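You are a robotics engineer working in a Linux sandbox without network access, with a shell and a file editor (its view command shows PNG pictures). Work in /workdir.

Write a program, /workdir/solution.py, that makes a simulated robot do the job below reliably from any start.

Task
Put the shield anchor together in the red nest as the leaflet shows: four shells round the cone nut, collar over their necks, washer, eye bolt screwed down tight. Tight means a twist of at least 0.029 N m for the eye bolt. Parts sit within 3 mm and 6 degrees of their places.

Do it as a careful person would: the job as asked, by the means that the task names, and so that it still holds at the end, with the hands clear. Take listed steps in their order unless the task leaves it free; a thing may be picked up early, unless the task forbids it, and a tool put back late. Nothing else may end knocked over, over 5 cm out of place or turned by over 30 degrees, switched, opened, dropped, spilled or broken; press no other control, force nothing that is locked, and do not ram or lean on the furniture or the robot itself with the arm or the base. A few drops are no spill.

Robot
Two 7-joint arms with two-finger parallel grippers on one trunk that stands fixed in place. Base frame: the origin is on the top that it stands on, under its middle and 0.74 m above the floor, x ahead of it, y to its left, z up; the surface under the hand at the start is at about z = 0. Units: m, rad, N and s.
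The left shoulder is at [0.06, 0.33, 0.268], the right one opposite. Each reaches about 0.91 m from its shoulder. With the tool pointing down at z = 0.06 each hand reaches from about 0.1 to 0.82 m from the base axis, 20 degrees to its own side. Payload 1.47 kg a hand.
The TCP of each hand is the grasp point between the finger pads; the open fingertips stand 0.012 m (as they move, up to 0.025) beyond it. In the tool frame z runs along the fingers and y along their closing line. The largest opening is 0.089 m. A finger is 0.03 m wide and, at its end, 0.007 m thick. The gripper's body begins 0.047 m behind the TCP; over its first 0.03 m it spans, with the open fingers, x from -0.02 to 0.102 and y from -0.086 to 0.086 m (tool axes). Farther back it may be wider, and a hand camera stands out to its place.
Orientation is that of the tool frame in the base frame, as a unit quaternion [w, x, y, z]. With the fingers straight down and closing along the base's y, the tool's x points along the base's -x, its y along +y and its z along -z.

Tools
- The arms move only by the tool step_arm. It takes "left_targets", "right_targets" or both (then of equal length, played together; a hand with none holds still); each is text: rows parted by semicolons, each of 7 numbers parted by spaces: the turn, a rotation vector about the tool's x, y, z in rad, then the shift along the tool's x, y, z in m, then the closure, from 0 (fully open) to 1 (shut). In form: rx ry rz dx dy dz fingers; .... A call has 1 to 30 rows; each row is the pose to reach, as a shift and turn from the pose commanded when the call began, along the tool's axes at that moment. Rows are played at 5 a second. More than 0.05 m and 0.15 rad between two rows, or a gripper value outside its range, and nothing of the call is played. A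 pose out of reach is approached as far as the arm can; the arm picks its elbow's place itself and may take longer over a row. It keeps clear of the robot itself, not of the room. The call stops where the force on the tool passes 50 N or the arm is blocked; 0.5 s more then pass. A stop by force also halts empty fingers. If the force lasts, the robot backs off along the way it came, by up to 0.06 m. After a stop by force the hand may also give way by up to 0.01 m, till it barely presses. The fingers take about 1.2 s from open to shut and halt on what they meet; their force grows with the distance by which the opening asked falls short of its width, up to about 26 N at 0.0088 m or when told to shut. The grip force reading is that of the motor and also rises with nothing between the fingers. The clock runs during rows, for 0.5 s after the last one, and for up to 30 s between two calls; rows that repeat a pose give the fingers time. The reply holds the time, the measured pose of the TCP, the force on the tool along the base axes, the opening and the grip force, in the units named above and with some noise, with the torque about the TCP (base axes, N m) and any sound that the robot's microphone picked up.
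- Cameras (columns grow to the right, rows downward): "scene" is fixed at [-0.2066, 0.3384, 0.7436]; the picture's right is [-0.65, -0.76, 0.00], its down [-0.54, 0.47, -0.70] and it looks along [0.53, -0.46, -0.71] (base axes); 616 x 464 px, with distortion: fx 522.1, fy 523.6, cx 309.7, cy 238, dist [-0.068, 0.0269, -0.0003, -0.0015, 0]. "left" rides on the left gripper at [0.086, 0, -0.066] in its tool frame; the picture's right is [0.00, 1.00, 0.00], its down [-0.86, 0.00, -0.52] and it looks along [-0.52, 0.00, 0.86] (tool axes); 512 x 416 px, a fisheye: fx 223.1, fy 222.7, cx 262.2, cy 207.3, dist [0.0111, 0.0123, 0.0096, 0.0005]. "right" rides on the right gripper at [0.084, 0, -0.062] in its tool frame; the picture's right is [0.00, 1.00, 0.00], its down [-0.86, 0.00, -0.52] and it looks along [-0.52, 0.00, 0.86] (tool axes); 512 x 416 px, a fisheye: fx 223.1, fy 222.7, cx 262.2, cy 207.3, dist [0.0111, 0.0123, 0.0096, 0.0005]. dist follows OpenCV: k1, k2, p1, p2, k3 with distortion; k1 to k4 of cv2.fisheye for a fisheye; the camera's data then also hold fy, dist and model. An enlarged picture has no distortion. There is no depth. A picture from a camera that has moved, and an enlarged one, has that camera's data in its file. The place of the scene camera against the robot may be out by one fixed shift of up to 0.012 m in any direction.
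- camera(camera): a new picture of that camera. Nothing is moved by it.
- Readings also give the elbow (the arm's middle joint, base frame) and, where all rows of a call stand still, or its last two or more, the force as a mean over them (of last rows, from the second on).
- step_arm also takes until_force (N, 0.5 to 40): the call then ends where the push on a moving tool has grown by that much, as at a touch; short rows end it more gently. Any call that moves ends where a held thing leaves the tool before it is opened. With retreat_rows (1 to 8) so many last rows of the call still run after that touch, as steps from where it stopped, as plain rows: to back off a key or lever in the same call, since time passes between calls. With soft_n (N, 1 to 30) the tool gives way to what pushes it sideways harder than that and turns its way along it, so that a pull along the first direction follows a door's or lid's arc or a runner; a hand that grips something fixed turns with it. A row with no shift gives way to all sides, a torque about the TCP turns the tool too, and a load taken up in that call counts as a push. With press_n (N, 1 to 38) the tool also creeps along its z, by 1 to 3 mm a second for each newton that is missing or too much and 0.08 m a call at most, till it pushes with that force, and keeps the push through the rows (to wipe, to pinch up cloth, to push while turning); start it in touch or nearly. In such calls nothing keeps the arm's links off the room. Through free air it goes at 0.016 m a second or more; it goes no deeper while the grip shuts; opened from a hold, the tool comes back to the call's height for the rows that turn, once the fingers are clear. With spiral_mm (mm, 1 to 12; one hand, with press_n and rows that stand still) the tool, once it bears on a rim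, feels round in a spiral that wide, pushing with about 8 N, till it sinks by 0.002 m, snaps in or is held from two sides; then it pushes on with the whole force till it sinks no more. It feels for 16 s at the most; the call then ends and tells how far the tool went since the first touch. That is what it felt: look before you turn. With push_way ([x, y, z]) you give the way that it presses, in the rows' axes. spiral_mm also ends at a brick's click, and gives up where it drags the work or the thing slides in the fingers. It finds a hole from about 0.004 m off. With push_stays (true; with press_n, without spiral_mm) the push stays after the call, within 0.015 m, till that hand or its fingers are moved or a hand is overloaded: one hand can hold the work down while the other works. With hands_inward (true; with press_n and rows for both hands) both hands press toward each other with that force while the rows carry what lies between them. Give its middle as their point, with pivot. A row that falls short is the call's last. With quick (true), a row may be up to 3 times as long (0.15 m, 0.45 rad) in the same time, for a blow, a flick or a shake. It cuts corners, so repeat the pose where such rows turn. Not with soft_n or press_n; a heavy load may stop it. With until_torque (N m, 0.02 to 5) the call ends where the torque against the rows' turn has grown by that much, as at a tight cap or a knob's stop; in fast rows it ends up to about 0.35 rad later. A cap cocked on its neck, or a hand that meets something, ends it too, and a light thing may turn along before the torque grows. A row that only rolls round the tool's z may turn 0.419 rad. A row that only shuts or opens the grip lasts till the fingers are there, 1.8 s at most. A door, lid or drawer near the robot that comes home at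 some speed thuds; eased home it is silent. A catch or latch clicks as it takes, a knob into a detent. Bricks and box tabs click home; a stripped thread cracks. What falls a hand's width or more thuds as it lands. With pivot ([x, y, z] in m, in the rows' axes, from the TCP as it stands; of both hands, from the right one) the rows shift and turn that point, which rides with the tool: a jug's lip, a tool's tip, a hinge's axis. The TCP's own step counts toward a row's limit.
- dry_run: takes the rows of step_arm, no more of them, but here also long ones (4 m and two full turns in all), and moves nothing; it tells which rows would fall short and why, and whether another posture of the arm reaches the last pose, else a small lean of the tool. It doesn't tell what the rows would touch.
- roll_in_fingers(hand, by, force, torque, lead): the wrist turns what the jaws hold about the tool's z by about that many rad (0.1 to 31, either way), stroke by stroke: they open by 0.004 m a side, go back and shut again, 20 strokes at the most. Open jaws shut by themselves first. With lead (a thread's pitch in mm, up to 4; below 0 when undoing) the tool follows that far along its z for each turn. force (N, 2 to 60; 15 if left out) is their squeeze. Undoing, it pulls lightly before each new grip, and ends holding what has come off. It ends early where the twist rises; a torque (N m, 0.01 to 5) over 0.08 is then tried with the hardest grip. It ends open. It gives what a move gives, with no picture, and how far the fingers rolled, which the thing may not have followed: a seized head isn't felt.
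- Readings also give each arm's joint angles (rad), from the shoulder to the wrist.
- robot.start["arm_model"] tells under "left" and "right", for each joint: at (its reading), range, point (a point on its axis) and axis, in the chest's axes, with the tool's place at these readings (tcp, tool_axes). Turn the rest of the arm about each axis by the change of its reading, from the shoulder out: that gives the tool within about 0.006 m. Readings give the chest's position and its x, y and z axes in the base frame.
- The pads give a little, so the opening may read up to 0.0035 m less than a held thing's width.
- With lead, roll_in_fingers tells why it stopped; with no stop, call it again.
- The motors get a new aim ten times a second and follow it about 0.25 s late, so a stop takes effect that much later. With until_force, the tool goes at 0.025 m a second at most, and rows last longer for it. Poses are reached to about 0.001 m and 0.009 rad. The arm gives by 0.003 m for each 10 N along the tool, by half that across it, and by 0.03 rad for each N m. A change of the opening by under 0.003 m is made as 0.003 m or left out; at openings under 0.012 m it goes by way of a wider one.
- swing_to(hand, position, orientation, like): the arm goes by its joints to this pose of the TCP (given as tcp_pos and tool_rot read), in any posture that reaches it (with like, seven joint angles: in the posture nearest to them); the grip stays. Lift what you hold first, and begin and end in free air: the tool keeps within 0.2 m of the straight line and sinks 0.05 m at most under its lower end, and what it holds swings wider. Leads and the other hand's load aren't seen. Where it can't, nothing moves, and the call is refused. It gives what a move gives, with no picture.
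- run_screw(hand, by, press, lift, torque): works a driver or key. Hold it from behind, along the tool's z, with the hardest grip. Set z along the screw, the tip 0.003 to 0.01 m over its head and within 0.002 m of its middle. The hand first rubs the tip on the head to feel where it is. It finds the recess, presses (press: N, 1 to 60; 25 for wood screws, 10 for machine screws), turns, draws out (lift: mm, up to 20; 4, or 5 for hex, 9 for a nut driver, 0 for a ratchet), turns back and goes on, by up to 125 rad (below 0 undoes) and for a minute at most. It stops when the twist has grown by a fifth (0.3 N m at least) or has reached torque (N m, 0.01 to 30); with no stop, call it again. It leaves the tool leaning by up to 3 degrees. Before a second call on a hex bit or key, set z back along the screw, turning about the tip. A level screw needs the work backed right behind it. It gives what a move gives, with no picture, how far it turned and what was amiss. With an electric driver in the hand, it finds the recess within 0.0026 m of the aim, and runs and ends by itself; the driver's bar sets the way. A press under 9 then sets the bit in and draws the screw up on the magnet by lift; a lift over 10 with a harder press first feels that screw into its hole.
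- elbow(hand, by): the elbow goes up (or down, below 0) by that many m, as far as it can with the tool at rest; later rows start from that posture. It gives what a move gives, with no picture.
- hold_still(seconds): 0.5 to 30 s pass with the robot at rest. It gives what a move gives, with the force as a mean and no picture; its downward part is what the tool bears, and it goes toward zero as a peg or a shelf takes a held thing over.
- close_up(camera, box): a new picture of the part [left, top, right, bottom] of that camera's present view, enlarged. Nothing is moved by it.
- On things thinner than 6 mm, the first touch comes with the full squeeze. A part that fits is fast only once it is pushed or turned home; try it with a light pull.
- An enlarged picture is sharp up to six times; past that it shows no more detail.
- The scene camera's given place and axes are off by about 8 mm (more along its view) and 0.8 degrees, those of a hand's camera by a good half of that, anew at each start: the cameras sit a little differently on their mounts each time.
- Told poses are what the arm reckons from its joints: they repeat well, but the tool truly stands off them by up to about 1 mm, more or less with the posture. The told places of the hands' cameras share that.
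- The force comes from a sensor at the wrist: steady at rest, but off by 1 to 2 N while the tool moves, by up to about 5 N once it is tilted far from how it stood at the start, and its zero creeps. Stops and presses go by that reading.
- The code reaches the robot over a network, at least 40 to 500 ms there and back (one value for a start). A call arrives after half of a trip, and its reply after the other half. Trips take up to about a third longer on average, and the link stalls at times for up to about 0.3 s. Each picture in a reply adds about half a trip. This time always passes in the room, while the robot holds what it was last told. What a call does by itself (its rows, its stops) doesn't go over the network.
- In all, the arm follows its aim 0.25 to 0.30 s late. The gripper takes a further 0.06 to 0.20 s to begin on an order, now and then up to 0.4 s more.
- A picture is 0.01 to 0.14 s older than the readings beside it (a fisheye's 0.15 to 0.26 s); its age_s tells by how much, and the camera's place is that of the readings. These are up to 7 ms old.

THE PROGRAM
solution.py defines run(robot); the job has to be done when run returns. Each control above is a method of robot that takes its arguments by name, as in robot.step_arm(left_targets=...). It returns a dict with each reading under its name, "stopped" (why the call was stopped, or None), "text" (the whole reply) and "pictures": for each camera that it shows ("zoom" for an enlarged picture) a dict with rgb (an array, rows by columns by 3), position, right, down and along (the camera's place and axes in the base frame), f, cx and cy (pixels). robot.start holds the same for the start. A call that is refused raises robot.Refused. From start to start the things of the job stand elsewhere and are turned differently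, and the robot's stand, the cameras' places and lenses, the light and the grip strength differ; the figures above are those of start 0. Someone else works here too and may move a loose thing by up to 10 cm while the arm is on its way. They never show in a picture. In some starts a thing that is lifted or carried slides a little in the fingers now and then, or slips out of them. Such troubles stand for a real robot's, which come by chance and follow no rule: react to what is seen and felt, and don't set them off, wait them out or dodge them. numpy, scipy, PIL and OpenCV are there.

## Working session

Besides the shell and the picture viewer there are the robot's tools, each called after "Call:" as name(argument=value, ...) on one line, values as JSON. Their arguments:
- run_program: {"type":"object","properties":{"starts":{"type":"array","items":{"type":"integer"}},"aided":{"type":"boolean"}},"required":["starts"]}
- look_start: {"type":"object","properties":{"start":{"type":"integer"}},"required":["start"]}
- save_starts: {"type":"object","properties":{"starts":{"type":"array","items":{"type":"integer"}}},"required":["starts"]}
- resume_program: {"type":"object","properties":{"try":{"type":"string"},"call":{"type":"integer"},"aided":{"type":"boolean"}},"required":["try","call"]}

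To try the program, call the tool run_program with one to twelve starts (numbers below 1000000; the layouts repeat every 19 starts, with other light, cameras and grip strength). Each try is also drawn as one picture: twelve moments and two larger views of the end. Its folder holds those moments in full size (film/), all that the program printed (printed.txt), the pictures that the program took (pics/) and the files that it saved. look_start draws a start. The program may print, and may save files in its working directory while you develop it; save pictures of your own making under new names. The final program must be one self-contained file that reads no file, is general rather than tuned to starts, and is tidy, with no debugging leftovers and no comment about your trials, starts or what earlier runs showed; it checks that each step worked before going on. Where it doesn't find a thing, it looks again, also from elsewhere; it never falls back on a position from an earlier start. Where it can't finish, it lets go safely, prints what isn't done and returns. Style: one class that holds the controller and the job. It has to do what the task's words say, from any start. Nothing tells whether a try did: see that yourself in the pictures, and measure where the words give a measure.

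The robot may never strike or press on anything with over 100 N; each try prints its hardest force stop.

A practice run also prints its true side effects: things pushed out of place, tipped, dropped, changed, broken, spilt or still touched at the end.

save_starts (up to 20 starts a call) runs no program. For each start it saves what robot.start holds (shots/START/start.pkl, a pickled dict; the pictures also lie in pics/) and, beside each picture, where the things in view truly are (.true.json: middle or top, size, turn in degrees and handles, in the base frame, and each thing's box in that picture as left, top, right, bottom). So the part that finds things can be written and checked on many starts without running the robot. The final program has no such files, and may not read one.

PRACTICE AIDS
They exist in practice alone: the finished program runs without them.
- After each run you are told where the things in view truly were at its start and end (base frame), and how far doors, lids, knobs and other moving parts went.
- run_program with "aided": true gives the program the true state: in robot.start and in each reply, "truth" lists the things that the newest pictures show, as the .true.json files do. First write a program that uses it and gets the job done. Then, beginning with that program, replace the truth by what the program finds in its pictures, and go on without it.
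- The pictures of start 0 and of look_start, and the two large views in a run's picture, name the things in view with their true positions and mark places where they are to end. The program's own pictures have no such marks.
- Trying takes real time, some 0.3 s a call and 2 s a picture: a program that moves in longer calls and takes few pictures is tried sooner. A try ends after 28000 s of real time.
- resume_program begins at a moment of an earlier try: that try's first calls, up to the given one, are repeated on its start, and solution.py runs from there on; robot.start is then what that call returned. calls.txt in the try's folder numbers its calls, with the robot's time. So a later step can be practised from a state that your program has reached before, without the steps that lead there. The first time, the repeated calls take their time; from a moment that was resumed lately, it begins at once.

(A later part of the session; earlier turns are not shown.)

```bash
cd /workdir && sed -n 1,440p src/p5_job.py
```

```text
# ----------------------------------------------------------------------------- the job

class AnchorFitter:
    """Drives the hands, keeps track of the things and puts the anchor together.

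    A step that does not come out as it should raises RuntimeError, and the job goes on
    from whatever the hands then hold and the cameras see.
    """

    def __init__(self, robot):
        self.robot = robot
        self.hands = [Record(name=name, side=side, foot=np.array([60.0, 330 * side, 0]), opening=OPEN,
                             load=None, held_width=0, calibrated=False) for name, side in (('left', 1), ('right', -1))]
        self.hands[0].other, self.hands[1].other = self.hands[::-1]
        self.read(robot.start)
        for hand in self.hands:
            hand.arm = arm_of(robot.start['arm_model'][hand.name], robot.start['chest position'])
            hand.lens = robot.start['pictures'][hand.name]
            hand.mount = hand.told_mount = inverse(hand.pose) @ camera_pose(hand.lens)
        self.trunk = [thing('mast', MAST, frame()), thing('foot of the mast', MAST_FOOT, frame()),
                      *[thing('foot of an arm', ARM_FOOT, frame(hand.foot)) for hand in self.hands]]
        self.leaflet, self.nest = thing('leaflet', LEAFLET), thing('nest', NEST)
        self.bolt_holder, self.shell_holder = thing('bolt holder', BOLT_HOLDER), thing('shell holder', SHELL_HOLDER)
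        self.fixtures = [self.leaflet, self.nest, self.bolt_holder, self.shell_holder]
        self.shells = [thing(f'shell {number}', SHELL) for number in (1, 2, 3, 4)]
        self.nut, self.collar = thing('cone nut', NUT), thing('collar', COLLAR)
        self.washer, self.bolt = thing('washer', WASHER), thing('eye bolt', BOLT)
        self.parts = [self.nut, *self.shells, self.collar, self.washer, self.bolt]
        for part in self.parts:
            part.seated, part.spin = False, 0
        self.chosen, self.failed = [], []

    def known(self, *without):
        """The things whose places are known."""
        return [item for item in self.trunk + self.fixtures + self.parts
                if item.pose is not None and not any(item is other for other in without)]

    def stack(self):
        return [part for part in self.parts if part.seated]

    def next_part(self):
        return next((part for part in self.parts if not part.seated), None)

    def holder(self, part):
        return next((hand for hand in self.hands if hand.load is part), None)

    # ---- moving

    def read(self, reply):
        for hand in self.hands:
            place, turn, width, hand.joints, hand.torque = (
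                np.array(reply[f'{hand.name}_{reading}'])
                for reading in ('tcp_pos', 'tool_rot', 'gripper_width', 'joint angles', 'ft_torque'))
            hand.pose = frame(1000 * place, Rotation.from_quat(np.roll(turn, -1)).as_rotvec())
            hand.width = 1000 * float(width)
            hand.shape = hand_shape(round(hand.width))
            if hand.load:
                hand.load.pose = hand.pose @ hand.hold

    @staticmethod
    def rows(hand, poses):
        moves = inverse(hand.pose) @ np.array(poses)
        turns = turn_of(moves)
        for before, turn in zip(turns, turns[1:]):
            if norm(turn - before) > PI:                          # past half a turn: keep counting up
                turn -= 2 * PI * unit(turn)
        table = np.c_[turns, moves[:, :3, 3] / 1000, np.full(len(moves), 1 - hand.opening / OPEN)]
        return {f'{hand.name}_targets': ';'.join(' '.join(f'{value:.5f}' for value in row) for row in table)}

    def play(self, hand, poses, **options):
        """Moves the hand through the poses, and tells whether a limit in the options ended that early."""
        for first in range(0, len(poses), 20):
            reply = self.robot.step_arm(**self.rows(hand, poses[first:first + 20]), **options)
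            self.read(reply)
            for each in self.hands:
                self.check_load(each)
            if reply['stopped'] and not options:
                raise RuntimeError(f'the {hand.name} arm was stopped: {reply["stopped"]}')
            if reply['stopped']:
                return True
        return False

    @staticmethod
    def check_load(hand):
        """If the fingers have closed further, the load is gone, or is a shell that has rolled up on its edge."""
        part = hand.load
        if part and hand.width < hand.held_width - PAD_GIVE:
            if part.kind is not SHELL or hand.width < 3:
                hand.load = None
                raise RuntimeError(f'the {part.name} slipped out of the {hand.name} hand')
            hand.held_width, hand.hold = hand.width, turned(hand.hold, SHELL, (0, 0, PI / 2))
            part.pose = hand.pose @ hand.hold

    def set_fingers(self, hand, opening):
        if abs(hand.opening - opening) > 1:
            hand.opening = opening
            self.play(hand, [hand.pose] * 2)

    def settle(self, hand, goal, point=(0, 0, 24)):
        """Goes straight to the goal, and makes up for what this point of the tool falls short by."""
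        for _ in range(3):
            if norm(carry(goal, point) - carry(hand.pose, point)) < 0.25 and apart(goal, hand.pose) < 1.5:
                break
            self.play(hand, straight(hand.pose, goal, 15) + [goal])

    def feel(self, hand, goal, step, force=4):
        """Goes straight towards the goal, and tells whether it touched something on the way."""
        return self.play(hand, straight(hand.pose, goal, step), until_force=force)

    def bodies(self, hand, opening):
        """The hand and its load, in the tool frame."""
        if hand.load:
            return [Record(shape=hand.shape, pose=frame()), Record(shape=hand.load.shape, pose=hand.hold)]
        return [Record(shape=hand_shape(round(opening)), pose=frame())]

    def route(self, hand, goal, opening):
        """The clearest way to the goal: up, across and down."""
        bodies, obstacles = self.bodies(hand, opening), [*self.known(hand.load), hand.other]
        points, ways = surface(bodies), []
        if apart(hand.pose, goal) < 25:
            return straight(hand.pose, goal)
        for height in (125, 170, 225, 280):
            start, end = (raised(pose, max(0, height - carry(pose, points)[:, 2].min())) for pose in (hand.pose, goal))
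            across = sweep(hand, start, end)
            gap = clearance(bodies, across, obstacles)
            ways.append((min(gap, 22) - height / 100, straight(hand.pose, start) + across + straight(end, goal, 30)))
            if gap >= 22:
                break
        merit, way = max(ways, key=lambda way: way[0])
        return way if merit > 2 else None

    def head_for(self, hand, goal, opening):
        """Takes the clearest way to the goal, and tells whether the hand got there."""
        way = self.route(hand, goal, opening)
        if way is None:
            raise RuntimeError(f'there is no clear way for the {hand.name} hand')
        if apart(hand.pose, goal) > 3:
            hand.opening = hand.opening if hand.load else opening
            self.play(hand, way + [goal])
        if not hand.load:
            self.set_fingers(hand, opening)
        return apart(hand.pose, goal) < 15

    def travel(self, hand, goal, opening=OPEN):
        if not self.head_for(hand, goal, opening):
            raise RuntimeError(f'the {hand.name} hand fell short of its goal')

    def park(self, *hands):
        for hand in hands:
            self.tuck_in(hand, sweep(hand, hand.pose, parked(hand)))
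            if not self.head_for(hand, parked(hand), OPEN) or norm(hand.joints - HOME) > 0.3:
                self.swing(hand, HOME)

    def swing(self, hand, posture):
        """Parks a hand that is in free air by its joints, so that the arm ends in this posture."""
        goal = parked(hand)
        turn = np.roll(Rotation.from_matrix(goal[:3, :3]).as_quat(), 1)
        self.change_posture(hand, self.robot.swing_to,
                            position=list(goal[:3, 3] / 1000), orientation=list(turn), like=list(posture))

    def tuck_in(self, hand, way=()):
        """Lifts an elbow that is far out to its side, or would get there on this way."""
        if forecast(hand, [hand.pose, *way])[0] > ELBOW_ROOM + 35:
            self.change_posture(hand, self.robot.elbow, by=0.1)

    def change_posture(self, hand, control, **arguments):
        try:
            self.read(control(hand=hand.name, **arguments))
        except self.robot.Refused as refusal:
            print(f'The {hand.name} arm keeps its posture: {refusal}')

    def come_out(self, hand):
        """Brings a hand that is close by the other arm's foot into the open, while that arm holds its elbow away."""
        if norm(hand.pose[:2, 3] - hand.other.foot[:2]) < 270:
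            self.park(hand.other)
            self.swing(hand.other, ELBOW_OUT)
            self.travel(hand, frame((250, 0, 250) - hand.pose[:3, 3]) @ hand.pose)
            self.swing(hand.other, HOME)

    def best(self, plans, obstacles, moving=0.2):
        """The cheapest plan whose poses are clear of the obstacles and within the arm's reach, if there is one."""
        for plan in plans:
            plan.doubts = self.doubts(plan, obstacles)
            plan.cost += moving * min(1, apart(plan.hand.pose, plan.poses[0]) / 40)
            plan.cost += sum(0.5 * max(0, 1 - apart(tried.poses[-1], plan.poses[-1]) / 60)
                             for tried in self.failed if tried.hand is plan.hand)
        refusals = 0
        while plans and refusals < 10:
            plan = min(plans, key=lambda plan: plan.cost)
            if plan.cost > 12:
                break
            doubt = next(plan.doubts, None)
            if doubt is None:
                self.chosen.append(plan)
                return plan
            plan.cost += doubt
            if doubt == np.inf:
                refusals += 1
                for other in plans:
                    if other.hand is plan.hand:
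                        other.cost += 1 / max(apart(other.poses[-1], plan.poses[-1]) / 20, 0.01) ** 2
        return None

    def choose(self, plans, obstacles):
        plan = self.best(plans, obstacles)
        if plan is None:
            raise RuntimeError('no hand has a clear way there')
        return plan

    def doubts(self, plan, obstacles):
        """The further costs of a plan, one by one, so that the slow checks are spent on good plans only."""
        hand = plan.hand
        gap = clearance(self.bodies(hand, plan.opening), plan.poses, obstacles)
        yield 5 / max(gap + 0.3, 0.01) - 0.15
        elbow, fold, wrist = forecast(hand, sweep(hand, hand.pose, plan.poses[0]) + plan.poses)
        excess = (elbow - ELBOW_ROOM) / 13, (fold - 3) / 0.1, (0.5 - wrist) / 0.2
        yield np.sum(np.clip(excess, 0, (3, 2, 2)) ** 2)
        if getattr(plan, 'end', None) == 'side' and not passable(plan.part, plan.grip, plan.width):
            plan.end = 'any'
            yield 2.5
        yield self.rehearse(plan)

    def rehearse(self, plan):
        """What speaks against the plan after a dry run: only while it leaves a tight spot may the arm fall short."""
        way = self.route(plan.hand, plan.poses[0], plan.opening)
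        if way is None:
            return np.inf
        way = way[:-1][::len(way) // 14 + 1] + [plan.poses[0], plan.poses[-1]]
        text = self.robot.dry_run(**self.rows(plan.hand, way))['text']
        short = re.search(r'fall short: row ([\d, ]+)', text)
        rows = [int(row) for row in short[1].split(',')] if short else [0]
        if 'meet the other arm' in text or rows[-1] > min(len(rows), len(way) // 2 - 1):
            return np.inf
        return 0.2 * rows[-1]

    # ---- looking

    def look(self, hand, centre=None, radius=None, drift=0.01):
        """A list of one view from the hand's camera: all it sees, or the part round a centre if that shows."""
        if centre is None:
            picture = self.robot.camera(camera=hand.name)['pictures'][hand.name]
        else:
            camera, size = hand.pose @ hand.mount, np.array(hand.lens['rgb'].shape[1::-1])
            pixel = project(hand.lens, camera, centre)
            if norm(pixel - size / 2) > 235 or not 10 < pixel[1] < 0.8 * size[1]:
                return []
            half = hand.lens['f'] * radius / norm(centre - camera[:3, 3])
            box = np.clip(np.round([*(pixel - half), *(pixel + half)]), 0, [*size, *size])
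            picture = self.robot.close_up(camera=hand.name, box=[int(side) for side in box])['pictures']['zoom']
        return [Record(image=features(picture['rgb']), lens=picture, drift=drift, fields={}, blind=False,
                       camera=camera_pose(picture) @ inverse(hand.told_mount) @ hand.mount,
                       hands=[Record(shape=each.shape, pose=each.pose) for each in self.hands])]

    def calibrate(self, hand):
        """Finds how the camera truly sits on the hand, from where it shows the open fingers."""
        wide = self.look(hand)
        close = [view for y in (-46, 46) for view in self.look(hand, carry(hand.pose, (0, y, -5)), 30)]
        for view in wide + close:
            view.camera, view.hands = hand.told_mount, []
        fingers = Record(shape=finger_outline(), kind=Record(size=60), pose=frame(),
                         axes=frame((0, 0, -10), turn_of(hand.told_mount)),
                         slack=np.array([3.5, 3.5, 7, 0.008, 0.008, 0.008]))
        align(fingers, wide)
        fit([fingers], wide, (2, 1.5, 1))
        fit([fingers], close, (1.5, 1, 0.6, 0.4, 0.3))
        if fingers.match > 0.75:
            hand.mount, hand.calibrated = inverse(fingers.pose) @ hand.told_mount, True

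    def survey(self, wanted):
        """Finds afresh all that is loose, and looks again from elsewhere while a part is missing."""
        self.park(*self.hands)
        loose = self.fixtures + [part for part in self.parts if not part.seated]
        for shift, height in ((0, 310), (-60, 270), (30, 340)):
            wide, near = [], [[], [], []]
            for x, y, heading in ((300, 170, -2.5), (280, 410, PI / 2), (290, 170, 0)):
                for hand in self.hands:
                    self.travel(hand, downward((x + shift, y * hand.side, height), heading * hand.side))
                    if not hand.calibrated:
                        self.calibrate(hand)
                wide += [view for hand in self.hands if hand.calibrated for view in self.look(hand, drift=0.7)]
                for fixture, views in zip(self.fixtures[1:], near):
                    if fixture.pose is not None:
                        views += self.close_ups(middle(fixture), fixture.kind.size + 35)
            while loose:
                item = loose.pop()
                item.pose = item.pose if item is self.nest else None
            if all(hand.calibrated for hand in self.hands) and self.find_fixtures(wide):
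                self.find_in_holders()
                self.find_on_table(wide)
                self.find_aloft(near)
                if all(part.pose is not None for part in self.parts):
                    break
        if wanted.pose is None:
            raise RuntimeError(f'the {wanted.name} is not to be seen')

    def close_ups(self, centre, radius):
        return [view for hand in self.hands for view in self.look(hand, centre, radius, 1.5)]

    def find_fixtures(self, wide):
        for item in self.fixtures:
            if item.pose is None:
                near, step = 280 if item is self.leaflet else 50, item.kind.step
                cells = grid(np.arange(near, 620, step), np.arange(-420, 460, step))
                found = search(item.kind, cells, wide, wide, self.known())
                item.pose = found.pose if found.match > 0.42 else None
            if item is self.nest and item.pose is not None:
                refine(item, self.close_ups(middle(item), 70), self.known(item))
        return self.leaflet.pose is not None and self.nest.pose is not None

    def missing(self, sort):
        return next((part for part in self.parts if part.kind is sort and part.pose is None), None)

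    def find_in_holders(self):
        for holder, sort, slots in ((self.shell_holder, SHELL, SHELL_SLOTS), (self.bolt_holder, WASHER, [WASHER_PEG])):
            if holder.pose is None or not self.missing(sort):
                continue
            views = self.close_ups(middle(holder) + (0, 0, 25), 100)
            fit([loosened(holder, 2, 0.002, 0.03, 0.2)], views, (3, 2, 1.5), self.known(holder))
            for pose in sorted(holder.pose @ slots, key=lambda pose: min(polar(hand, pose)[0] for hand in self.hands)):
                upright, askew = (loosened(thing('', sort, pose), 0.8, 0.012, 0.06, 0.05) for _ in range(2))
                prove(upright, views, (2.5, 1.5, 1), self.known())
                if upright.match <= 0.5:
                    track(askew, [], views, self.known())
                if self.missing(sort) and (upright.match > 0.5 or askew.match > 0.65):
                    adopt(self.missing(sort), upright if upright.match > 0.5 else askew)

    def find_on_table(self, wide):
        """Tries each missing part on each patch of brass, and believes the best fits first."""
        fits, taken = [], set()
        for cells, height in brass_patches(wide, self.known()):
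            views = self.close_ups(np.r_[cells.mean(0), height / 2], max(norm(np.ptp(cells, axis=0)), height) / 2 + 15)
            for sort in filter(self.missing, (BOLT, SHELL, NUT, WASHER, COLLAR) if views else ()):
                item = search(sort, cells, wide, views, self.known())
                if item.match > 0.42:
                    item.cells = set(map(tuple, cells[distance_to([item], np.insert(cells, 2, 10, 1), 20) < 15]))
                    item.merit += 0.5 * len(item.cells) / len(cells)
                    fits.append(item)
        for item in sorted(fits, key=lambda item: -item.merit):
            if item.merit > 1.4 and self.missing(item.kind) and len(item.cells & taken) < len(item.cells) / 2:
                adopt(self.missing(item.kind), item)
                taken |= item.cells

    def find_aloft(self, near):
        """Looks on and against the fixtures for parts that are missing, or lie at one and match badly."""
        for part in self.parts:
            if not part.seated and (part.pose is None or part.match < 0.7):
                for fixture, views in zip(self.fixtures[1:], near):
                    if fixture.pose is None or len(views) < 2:
                        continue
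                    if part.pose is None or distance_to([fixture], surface([part]), 10).min() < 10:
                        found = search_aloft(part.kind, fixture, views, self.known(part))
                        least = 0.53 if part.pose is None else part.match + 0.05
                        if found.match > least and has_room(found, self.known(part)):
                            adopt(part, found)

    def watch(self, hand, focus, headings, distances):
        """Puts the hand where its camera has the focus in view from the side."""
        plans = []
        for heading, distance in grid(hand.side * np.radians(headings), distances):
            pose = downward(focus + distance * np.array([np.cos(heading), np.sin(heading), 0.75]), heading)
            plans.append(Record(hand=hand, opening=OPEN, poses=[pose], cost=strain(hand, pose) + distance / 200))
        self.travel(hand, self.choose(plans, [*self.known(), hand.other]).poses[0])

    def views_of(self, hand, part):
        """Close views of the part from this hand, and from the one that holds it."""
        giver = self.holder(part)
        views = self.look(hand, middle(part), part.kind.size + 12)
        if part.kind is SHELL or giver:
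            views += self.look(hand, top(part), 30)
        if giver:
            views += self.look(giver, middle(part), part.kind.size + 12, 2)
        return [brass_only(view) if giver and part.kind is SHELL else view for view in views]

    def locate(self, hand, part, slack, twins=()):
        """Measures the part, and what lies right beside it, as this hand sees them."""
        giver, views = self.holder(part), self.views_of(hand, part)
        beside = [loosened(item, 1.5, 0.002, 0.02, 0.3) for item in self.fixtures[1:]
                  if item.pose is not None and distance_to([item], surface([part]), 20).min() < 20]
        tilt, lift = (slack / 50, slack) if giver else (slack / 150, 0.05)
        found = loosened(Record(**vars(part)), slack, tilt, slack / 60, lift)
        track(found, beside, views, self.known(part, *beside))
        try_twins(found, twins, views, self.known(part))
        self.believe(part, found, 0.48)

    def inspect_shell(self, giver):
        """Has the other hand look from the side at how a shell lies in the fingers."""
        self.watch(giver.other, middle(giver.load), (150, 165, 180, 195), (80, 110))
        self.believe(giver.load, search_in_hand(giver, self.views_of(giver.other, giver.load)), 0.55)

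    def believe(self, part, found, least_match):
        if found.match < least_match:
            raise RuntimeError(f'the {part.name} is not where it was')
        part.pose, giver = found.pose, self.holder(part)
        if giver:
            giver.hold = inverse(giver.pose) @ part.pose

    # ---- taking hold

    def grip_plans(self, part, hands):
        """Ways to take the part: from above if it lies somewhere, by its top if a hand holds it."""
        plans, held, obstacles = [], self.holder(part), self.known(part)
        for hold in part.kind.grips[:1 if held else None]:
            for pose, end, doubt in grip_poses(part, hold):
                goal = part.pose @ pose if held else plumbed(part.pose @ pose, hold.width)
                if goal[2, 2] > -0.72 and not held:
                    continue
                short = shortfall(goal, hold, obstacles)
                if hold.bite - short < 1.5:
                    continue
                goal = backed(goal, short)
                hover = backed(goal, max(45, (145 - goal[2, 3]) / max(-goal[2, 2], 0.8)))
                poses = [hover, *straight(hover, backed(goal, 2), 16)]
                for hand in hands:
                    cost = strain(hand, goal) + doubt + 3 / (hold.bite - short) - 3 / hold.bite
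                    if part.kind is SHELL and end == 'top':
                        cost += min(strain(hand, self.seat(part, spin) @ pose) for spin in self.spins(part))
                    plans += [Record(hand=hand, part=part, end=end, grip=backed(pose, short), shallow=short > 0,
                                     width=hold.width, opening=max(12.5, hold.width + spare), poses=poses,
                                     cost=cost + extra) for spare, extra in ((15, 0), (8, 0.6))]
        return plans

    def approach(self, part, hands):
        """Brings a hand over the part and looks at it from there, until the best grip stays the same."""
        giver, plan = self.holder(part), None
        twins = part.kind.twins if part.kind is not SHELL or abs(part.pose[2, 2]) < 0.7 else ()
        slack = 1.5 if giver and part.kind is SHELL else 3
        for _ in range(4):
            earlier, obstacles = plan, self.known(part) + [giver] * bool(giver)
            plan = self.best(self.grip_plans(part, hands), obstacles, 1 if earlier else 0.2)
            if plan is None or earlier and earlier.hand is plan.hand and apart(plan.hand.pose, plan.poses[0]) < 25:
                break
            if not giver:
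                self.park(plan.hand.other)
            self.travel(plan.hand, plan.poses[0], plan.opening)
            self.locate(plan.hand, part, slack, () if earlier else twins)
        return plan

    def take(self, plan):
        """Shuts the hand on the part, and lifts it or has the other hand let go."""
        hand, part, giver = plan.hand, plan.part, self.holder(plan.part)
```

```bash
cd /workdir && sed -n 440,890p src/p5_job.py
```

```text
        hand, part, giver = plan.hand, plan.part, self.holder(plan.part)
        self.set_fingers(hand, plan.opening)
        self.settle(hand, plan.poses[0])
        if self.feel(hand, backed(plan.poses[-1], 10), 5) or self.feel(hand, plan.poses[-1], 2.5):
            raise RuntimeError(f'the fingers met something on the way to the {part.name}')
        self.locate(hand, part, 1.5)
        tip = (0, 0, fingertip(plan.width))
        goal = frame(carry(part.pose @ plan.grip, tip) - carry(plan.poses[-1], tip)) @ plan.poses[-1]
        self.settle(hand, backed(goal, 2))
        if self.feel(hand, backed(goal, -2 * plan.shallow), 1):
            self.settle(hand, backed(hand.pose, 0.2 + abs(fingertip(plan.width) - fingertip(plan.opening))))
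        self.set_fingers(hand, 0)
        if not (3 if part.kind is SHELL else plan.width - PAD_GIVE) < hand.width < plan.width + 2.5:
            self.set_fingers(hand, plan.opening)
            raise RuntimeError(f'the fingers did not shut on the {part.name}')
        if giver:
            self.release(giver, 110)
        hand.load, hand.end, hand.held_width, hand.hold = part, plan.end, plan.width, inverse(plan.grip)
        part.seated = False
        if not giver:
            if self.feel(hand, backed(hand.pose, 35), 5, 15):
                hand.load = None
                raise RuntimeError(f'the {part.name} is caught on something')
            self.play(hand, straight(hand.pose, plan.poses[0], 25))
            self.tuck_in(hand)

    def release(self, hand, retreat):
        hand.load = None
        if not hand.opening:
            self.set_fingers(hand, max(12.5, hand.width + 8, hand.held_width + 8))
        clear = backed(hand.pose, 12)
        self.play(hand, straight(hand.pose, clear, 6) + straight(clear, backed(hand.pose, retreat), 25))

    def drag_out(self, part):
        """Sets the shut fingertips on a part that no grip can get at, and draws it towards the open."""
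        plans, obstacles, spot = [], self.known(part), middle(part) + (0, 0, 3)
        for way in SPINS[::2]:
            shifts = frame(np.outer((0, 10, 25, 40), (np.cos(way), np.sin(way), 0)))
            gaps = distance_to(obstacles, carry(shifts, surface([part]) + (0, 0, 1)), 25).min(1)
            for heading, tilt in grid(SPINS[::2], (-0.3, 0, 0.3)) if gaps.min() > gaps[0] - 1 else ():
                pose = backed(downward(spot, heading) @ frame(turn=(tilt, 0, 0)), fingertip(0))
                poses = [backed(pose, 120), backed(pose, 50), *shifts @ pose]
                cost = tilt ** 2 + (25 - gaps[1:].mean()) / 5
                plans += [Record(hand=hand, opening=0, poses=poses, shift=shifts[-1], cost=cost + strain(hand, pose))
                          for hand in self.hands]
        self.park(*self.hands)
        plan = self.choose(plans, obstacles)
        self.travel(plan.hand, plan.poses[0])
        self.locate(plan.hand, part, 3)
        hand, touch = plan.hand, frame(middle(part) - spot) @ plan.poses[2]
        self.set_fingers(hand, 0)
        self.settle(hand, backed(touch, 50))
        if self.feel(hand, backed(touch, 20), 5) or self.feel(hand, backed(touch, -2), 2):
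            self.play(hand, [hand.pose] * 3 + straight(hand.pose, plan.shift @ hand.pose, 3), press_n=5)
        self.play(hand, straight(hand.pose, backed(hand.pose, 100), 20))

    def pick_up(self, part):
        """Takes the part; if only an awkward grip or none can be had, gets it into the open first."""
        for _ in range(4):
            if part.pose is None:
                self.survey(part)
            self.park(*self.hands)
            plan = self.approach(part, self.hands)
            if plan is None:
                self.drag_out(part)
                part.pose = None
            else:
                self.take(plan)
                if plan.end != 'any':
                    return
                self.put_down(plan.hand)
        raise RuntimeError(f'the {part.name} gives no good grip')

    def hand_over(self, part):
        """One hand holds the part out level across the table, and the other takes it by the top."""
        giver, plans, tops = self.holder(part), [], top_grips(part)
        level = frame(turn=(0, -PI / 2, 0)) @ downward((0, 0, 0), PI * (giver.hold[0, 2] < -0.5))
        self.park(giver.other)
        for x, y, z, heading in grid((270, 320, 370), (-50, 10, 70, 130), (200, 250, 300), (1.45, 1.7, 1.95)):
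            spot = np.array([x, y * giver.side, z])
            pose = frame(spot, (0, 0, -giver.side * heading)) @ level
            taking = min(stretch(giver.other, pose @ giver.hold @ each) for each in tops)
            over_nest = max(0, 1 - norm(spot[:2] - self.nest.pose[:2, 3]) / 100)
            plans.append(Record(hand=giver, opening=0, poses=[pose, backed(pose, 110)],
                                cost=3 * stretch(giver, pose) + taking + over_nest + z / 300))
        self.travel(giver, self.choose(plans, self.known(part)).poses[0])
        if part.kind is SHELL:
            self.inspect_shell(giver)
        plan = self.approach(part, [giver.other])
        if plan is None:
            raise RuntimeError(f'the {giver.other.name} hand cannot get at the top of the {part.name}')
        self.take(plan)
        self.park(giver)

    # ---- putting in

    def seat(self, part, spin):
        """The pose in which the part belongs in the nest, turned by the spin."""
        return frame(self.nest.pose[:3, 3] + (0, 0, part.kind.seat), (0, 0, heading_of(self.nest.pose[:, 0]) + spin))

    def spins(self, part):
        """The turns with which the part may go in."""
        if part.kind is SHELL:
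            taken = [shell.spin for shell in self.shells if shell.seated]
            return [spin for spin in SPINS[::6] if spin not in taken]
        return SPINS[::6] + WIND_UP if part is self.bolt else SPINS

    def entry(self, part, spin):
        """The pose from which the part goes down: centred on whatever it has to go over or into."""
        pose = raised(self.seat(part, spin), part.kind.entry)
        for upper, under in ((self.collar, self.shells), (self.washer, [self.collar]), (self.bolt, [self.washer])):
            if part is upper:
                pose[:2, 3] = np.mean([top(item)[:2] for item in under], 0)
        return pose

    def watch_seat(self, hand, part):
        focus = np.r_[self.nest.pose[:2, 3], 60 if part is self.nut else 110]
        self.watch(hand, focus, (60, 75, 90, 105, 120), (215, 260))

    def sight(self, hand, part):
        """Measures the part together with the nest and what is in it, from both hands."""
        spots = [(np.r_[self.nest.pose[:2, 3], 35], 50)]
        if part.kind is not NUT:
            spots.append((np.r_[self.nest.pose[:2, 3], 125], 38))
        if part is self.bolt:
            spots.append((top(part) - (0, 0, 45), 55))
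        views = [view for centre, radius in spots for view in self.look(hand, centre, radius)]
        views += self.look(hand.other, (spots[0][0] + top(part)) / 2, norm(top(part) - spots[0][0]) / 2 + 45, 1.5)
        below = [item for item in self.stack() if item is not part]
        others = self.known(part, self.nest, *below)
        for reaches, slackness in (((6, 4.5, 3, 2, 1.2), 1.5), ((1.2, 0.8, 0.6), 0.5)):
            before = self.nest.pose
            views = fit([loosened(self.nest, slackness, 0.001, 0.01, 0.1)], views, reaches, self.known(self.nest))
            for item in below:
                item.pose = self.nest.pose @ inverse(before) @ item.pose
        if hand.load is part:
            part.axes, part.slack = hand.pose @ frame((0, 0, 15)), np.array([2, 0.4, 2.5, 0.01, 0.06, 0.03])
        else:
            loosened(part, 1, 0.015, 0.045, 3, frame(part.pose[:3, 3]))
        beside = [loosened(item, 0.5, 0.015, 0.03, 0.3, frame(item.pose[:3, 3])) for item in below]
        track(part, [loosened(self.nest, 0.3, 0.001, 0.003), *beside], views, others)

    def put_in(self, part):
        hand, sort = self.holder(part), part.kind
        aside = frame((14 * (sort is SHELL), 0, 0))
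        plans = []
        for spin in self.spins(part):
            poses = [raised(self.entry(part, spin) @ aside, 18), raised(self.seat(part, spin), sort.release)]
            poses = [pose @ inverse(hand.hold) for pose in poses]
            plans.append(Record(hand=hand, opening=0, poses=poses, spin=spin,
                                cost=strain(hand, poses[1]) - 0.25 * hand.side * poses[1][1, 0]))
        self.park(hand.other)
        plan = self.choose(plans, self.known(part, self.nest, *self.stack()))
        part.spin = plan.spin
        self.travel(hand, plan.poses[0])
        self.watch_seat(hand.other, part)
        for _ in range(3):
            self.sight(hand, part)
            if part.match < 0.55:
                raise RuntimeError(f'the {part.name} does not lie right in the fingers')
            if part is self.bolt and self.washer.match < 0.45:
                self.washer.seated = False
                raise RuntimeError('the washer is no longer in its place')
            hand.hold = inverse(hand.pose) @ part.pose
            tool = inverse(hand.hold)
            entry, foot = self.entry(part, plan.spin), carry(hand.hold, (0, 0, sort.shape.low[2]))
            self.settle(hand, entry @ aside @ tool, foot)
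            if sort is SHELL:
                self.feel(hand, entry @ tool, 1.5, 3)
                self.settle(hand, entry @ tool, foot)
            home = raised(self.seat(part, plan.spin), sort.release - 2 * (sort is not SHELL))
            if part is self.washer:
                home[:2, 3] = entry[:2, 3]
            self.feel(hand, home @ tool, 2, 8)
            if part.pose[2, 3] - self.seat(part, 0)[2, 3] < sort.release + (5 if sort is NUT else 2):
                break
            way_back = straight(entry @ tool, raised(entry @ aside, 18) @ tool, 8)
            self.play(hand, straight(hand.pose, entry @ tool, 8) + way_back)
        else:
            raise RuntimeError(f'the {part.name} does not go in')
        self.release(hand, 45)
        self.check_seated(hand, part, 0.5)
        if not part.seated:
            raise RuntimeError(f'the {part.name} does not sit right')

    def check_seated(self, hand, part, least_match):
        part.pose = raised(self.seat(part, part.spin), part.kind.release * (part is self.bolt))
        expected = carry(inverse(self.nest.pose), middle(part))
        self.sight(hand, part)
        offset = norm(middle(part) - carry(self.nest.pose, expected))
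        leeway = 5 if part is self.nut or part is self.washer else 2.5
        part.seated = part.match > least_match and offset < leeway and part.pose[2, 2] > np.cos(0.08)

    def gather(self, part):
        """Shuts a free hand loosely round the topmost part from two sides: that brings in shells that
        lean out, rights a cocked collar and centres a washer."""
        width, plans = 2 * part.shape.edges[:, 0].max() + 1.4, []
        opening = width + 20

        def round_it(spin):
            entry = self.entry(part, spin)
            return downward((*entry[:2, 3], 92 + fingertip(width)), heading_of(entry[:, 0]))

        for hand in self.hands:
            for spin in () if hand.load else SPINS[::6]:
                poses = [backed(round_it(spin), 55), round_it(spin), *helix(round_it(spin), PI / 2, 0, 0.3)]
                plans.append(Record(hand=hand, opening=opening, poses=poses, spin=spin,
                                    cost=strain(hand, poses[1]) + strain(hand, poses[-1])))
        self.park(*self.hands)
        plan = self.choose(plans, self.known(part, *self.stack()))
        hand = plan.hand
        self.travel(hand, plan.poses[0], opening)
        self.sight(hand, part)
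        self.settle(hand, backed(round_it(plan.spin), 40))
        if self.feel(hand, round_it(plan.spin), 5):
            raise RuntimeError(f'the fingers met something on the way down round the {part.name}')
        for spin in (plan.spin, plan.spin - PI / 2):
            self.settle(hand, round_it(spin))
            self.set_fingers(hand, width)
            self.set_fingers(hand, opening)
        self.release(hand, 55)
        for shell in self.shells:
            shell.pose = self.seat(shell, shell.spin)
        self.sight(hand, part)

    def install(self, part):
        if part is self.next_part():
            for hand in self.hands:
                if hand.load and hand.load is not part:
                    self.put_down(hand)
            if not self.holder(part):
                self.pick_up(part)
            elif part is self.collar:
                self.gather(self.shells[-1])
            if self.holder(part).end != 'top':
                self.hand_over(part)
            self.put_in(part)
        if part is self.shells[-1] or part is self.washer:
            self.gather(part)

    # ---- screwing

    def eye_grip(self, hand):
        """The upright grip on the eye that leaves the wrist most room to turn it clockwise."""
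        centre = self.bolt.pose[:3, 3] + (0, 0, 35 + fingertip(BOLT.grips[0].width))
        azimuth = heading_of(centre - hand.foot)
        twist = STROKE[0] - (STROKE[0] + azimuth - heading_of(self.bolt.pose[:, 0])) % PI
        return downward(centre, azimuth + twist)

    def reach_eye(self):
        """Brings the better placed hand down round the eye, open wide enough to roll past it."""
        plans = []
        self.park(*self.hands)
        for hand in self.hands:
            grip = self.eye_grip(hand)
            first = grip @ frame(turn=(0, 0, polar(hand, grip)[3] - STROKE[0]))
            poses = [backed(grip, 55), *helix(first, STROKE[0] - STROKE[1], 0, 0.3), grip]
            plans.append(Record(hand=hand, opening=WIDE, poses=poses, cost=stretch(hand, grip)))
        plan = self.choose(plans, self.known(*self.stack()))
        self.travel(plan.hand, plan.poses[0], WIDE)
        self.bolt_gap(plan.hand)
        if self.feel(plan.hand, plan.poses[-1], 5):
            raise RuntimeError('the fingers met something on the way to the eye')
        return plan.hand

    def bolt_gap(self, hand):
        """Measures how far the bolt still stands over its seat."""
        self.sight(hand, self.bolt)
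        if self.bolt.match < 0.4:
            raise RuntimeError('the eye bolt is not to be seen in the nest')
        return self.bolt.pose[2, 3] - self.seat(self.bolt, 0)[2, 3]

    @staticmethod
    def roll_to(hand, twist):
        return helix(hand.pose, polar(hand, hand.pose)[3] - twist, 0, 0.4)

    def turn_eye(self, hand, angle, pitch=0, press=0):
        """Turns the eye clockwise, stroke by stroke, and tells the twist felt at the end of the last."""
        while angle > 0:
            grip = self.eye_grip(hand)
            start = polar(hand, grip)[3]
            stroke = min(angle, start - STROKE[1])
            angle -= stroke
            self.play(hand, self.roll_to(hand, start) + [grip])
            self.set_fingers(hand, 0)
            if abs(hand.width - BOLT.grips[0].width) > 2.5:
                raise RuntimeError('the fingers did not shut on the eye')
            if press:
                self.play(hand, [hand.pose] * 5 + helix(hand.pose, stroke, pitch, 0.15), press_n=press)
            else:
                self.play(hand, helix(hand.pose, stroke, pitch, 0.25))
            torque = hand.torque[2]
            self.set_fingers(hand, WIDE)
            height = max(self.bolt.pose[2, 3] - pitch * stroke / (2 * PI), self.seat(self.bolt, 0)[2, 3])
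            self.bolt.pose = frame((*self.bolt.pose[:2, 3], height), (0, 0, heading_of(grip[:, 0]) - stroke))
        return torque - hand.torque[2]

    def run_in(self, hand):
        gap = self.bolt_gap(hand)
        while gap > 0.7:
            self.turn_eye(hand, 2 * PI * min(gap + 0.5, 6.5) / PITCH, PITCH)
            gap, before = self.bolt_gap(hand), gap
            if gap > before - 0.3:
                break
        if gap > PITCH:
            raise RuntimeError('the eye bolt does not go down as it is turned')

    def tighten(self, hand):
        """The anchor turns freely in the nest, so the hand presses it down to turn against its friction."""
        twists = []
        for press in (12, 12, 12, 12, 15, 15, 18, 18):
            twists.append(self.turn_eye(hand, 0.45, press=press))
            if len(twists) >= 3 and np.median(twists[-3:]) > 2 * TIGHT:
                return
        raise RuntimeError('the eye bolt does not come tight')

    def seam_turn(self, hand):
        """Rolls the camera round the anchor, and tells how far anticlockwise of the nest's corners the seams are."""
        seams, corner = [], heading_of(self.nest.pose[:, 0]) + PI / 4
        twists = wrap(corner - polar(hand, hand.pose)[1] - PI / 4, PI / 2) + np.array([-3, -1, 1, 3]) * PI / 4
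        for twist in np.clip(twists, -2.5, 2.5):
            self.play(hand, self.roll_to(hand, twist))
            sleeve = loosened(thing('sleeve', SLEEVE, frame(self.nest.pose[:3, 3])), 2, 0.01, 0.001, 0.1)
            views = fit([sleeve], self.look(hand, middle(sleeve), 40), (2.5, 1.5, 0.8), [self.nest, self.bolt])
            seams += [seam_direction(sleeve, view) for view in views]
        clearest = sum(seam * abs(seam) ** 7 for seam in seams)
        if abs(clearest) < 0.2:
            raise RuntimeError('the seams between the shells are not to be seen')
        return wrap(np.angle(clearest) / 4 - corner, PI / 2)

    def square(self, hand):
        """Turns the tight anchor on until its seams and its eye stand as the leaflet shows them."""
        for tolerance in (0.03, 0.03, 0.04, 0.05, 0.06):
            turn = self.seam_turn(hand)
            eye = heading_of(self.bolt.pose[:, 0]) - heading_of(self.nest.pose[:, 1])
            if abs(wrap(eye - turn, PI)) > 1:
                turn += PI / 2
            if abs(turn) < tolerance:
                return
            self.turn_eye(hand, turn % PI - 0.01)
        raise RuntimeError('the anchor does not come square to the nest')

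    def screw_down(self, bolt):
        hand = self.reach_eye()
        self.run_in(hand)
        self.tighten(hand)
        self.square(hand)
        if abs(self.bolt_gap(hand)) > PITCH:
            raise RuntimeError(f'the {bolt.name} does not sit on the washer')
        self.release(hand, 60)

    # ---- the whole job

    def put_down(self, hand):
        """Sets the hand's load down on a free spot of the table, as low as it will go."""
        plans, points = [], surface(self.bodies(hand, 0))
        for x, y, twist, lean in grid(np.arange(150, 451, 50), np.arange(-300, 301, 50), (-PI / 2, PI / 2), LEANS):
            pose = downward((x, y, 0), heading_of((x, y) - hand.foot[:2]) + twist) @ frame(turn=(0, lean, 0))
            pose = raised(pose, -carry(pose, points)[:, 2].min())
            height = carry(pose @ hand.hold, hand.load.kind.middle)[2]
            plans.append(Record(hand=hand, opening=0, poses=[raised(pose, 130), raised(pose, 60), pose],
                                cost=strain(hand, pose) + height / 12 + np.hypot(x - 320, y) / 400))
        self.park(hand.other)
        part, plan = hand.load, self.choose(plans, self.known(hand.load))
        self.travel(hand, plan.poses[0])
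        self.feel(hand, raised(plan.poses[-1], -3), 4, 6)
        self.release(hand, 60)
        part.pose = None

    def draw_back(self):
        """Takes empty hands away from whatever they were at."""
        for hand in self.hands:
            self.tuck_in(hand)
            if not hand.load and hand.opening < OPEN:
                self.release(hand, np.clip(260 - hand.pose[2, 3], 60, 110))

    def recover(self, part, start_afresh):
        """Clears the hands after a trouble, and forgets where the part is unless it is held or shows in the nest."""
        self.draw_back()
        if self.holder(part):
            self.come_out(self.holder(part))
            if start_afresh:
                self.put_down(self.holder(part))
        elif not part.seated and self.nest.pose is not None:
            last_seen, part.pose = part.pose, None
            if last_seen is None or norm(last_seen[:2, 3] - self.nest.pose[:2, 3]) < 35:
                self.look_in_nest(part)

    def look_in_nest(self, part):
        """Looks whether a part that was lost sight of is in its place, after a nudge if it is a ring."""
        if part.spin not in self.spins(part):
            part.spin = self.spins(part)[0]
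        if part is self.collar or part is self.washer:
            part.pose = self.seat(part, part.spin)
            self.gather(part)
        self.park(*self.hands)
        for hand in self.hands:
            self.watch_seat(hand, part)
        self.check_seated(self.hands[0], part, 0.6)
        if part.match <= 0.6:
            part.pose = None

    def persist(self, step, part):
        self.failed, troubles = [], []
        while len(troubles) < 11 and all(troubles.count(trouble) < 5 for trouble in troubles):
            self.chosen = []
            try:
                if troubles:
                    self.recover(part, len(troubles) % 3 == 0)
                return step(part)
            except (RuntimeError, self.robot.Refused) as trouble:
                print(f'Trying again, since {trouble}.')
                troubles.append(str(trouble))
                self.failed += self.chosen
        raise RuntimeError(f'the {part.name} gives trouble again and again')

    def clear_hands(self):
        self.draw_back()
        for hand in self.hands:
            if hand.load:
                self.put_down(hand)
        self.park(*self.hands)

    def assemble(self):
        """Puts the parts in one after the other, and goes back to one that has come off again."""
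        for part in 3 * self.parts:
            if part is self.next_part():
                self.persist(self.install, part)
        if self.next_part():
            raise RuntimeError(f'the {self.next_part().name} does not stay in its place')
        self.persist(self.screw_down, self.bolt)

    def run(self):
        try:
            for hand in self.hands:
                self.play(hand, straight(hand.pose, raised(hand.pose, max(0, 320 - hand.pose[2, 3]))))
            for hand in self.hands:
                self.swing(hand, HOME)
            self.assemble()
            print('The shield anchor is together and its eye bolt is tight.')
        except (RuntimeError, self.robot.Refused) as trouble:
            steps = [f'put in the {part.name}' for part in self.parts if not part.seated]
            print(f'Stopped, since {trouble}. Not done:', ', '.join([*steps, 'screw the eye bolt down tight']))
        try:
            self.clear_hands()
        except (RuntimeError, self.robot.Refused) as trouble:
            print(f'The hands are not clear, since {trouble}.')


def run(robot):
    AnchorFitter(robot).run()
```

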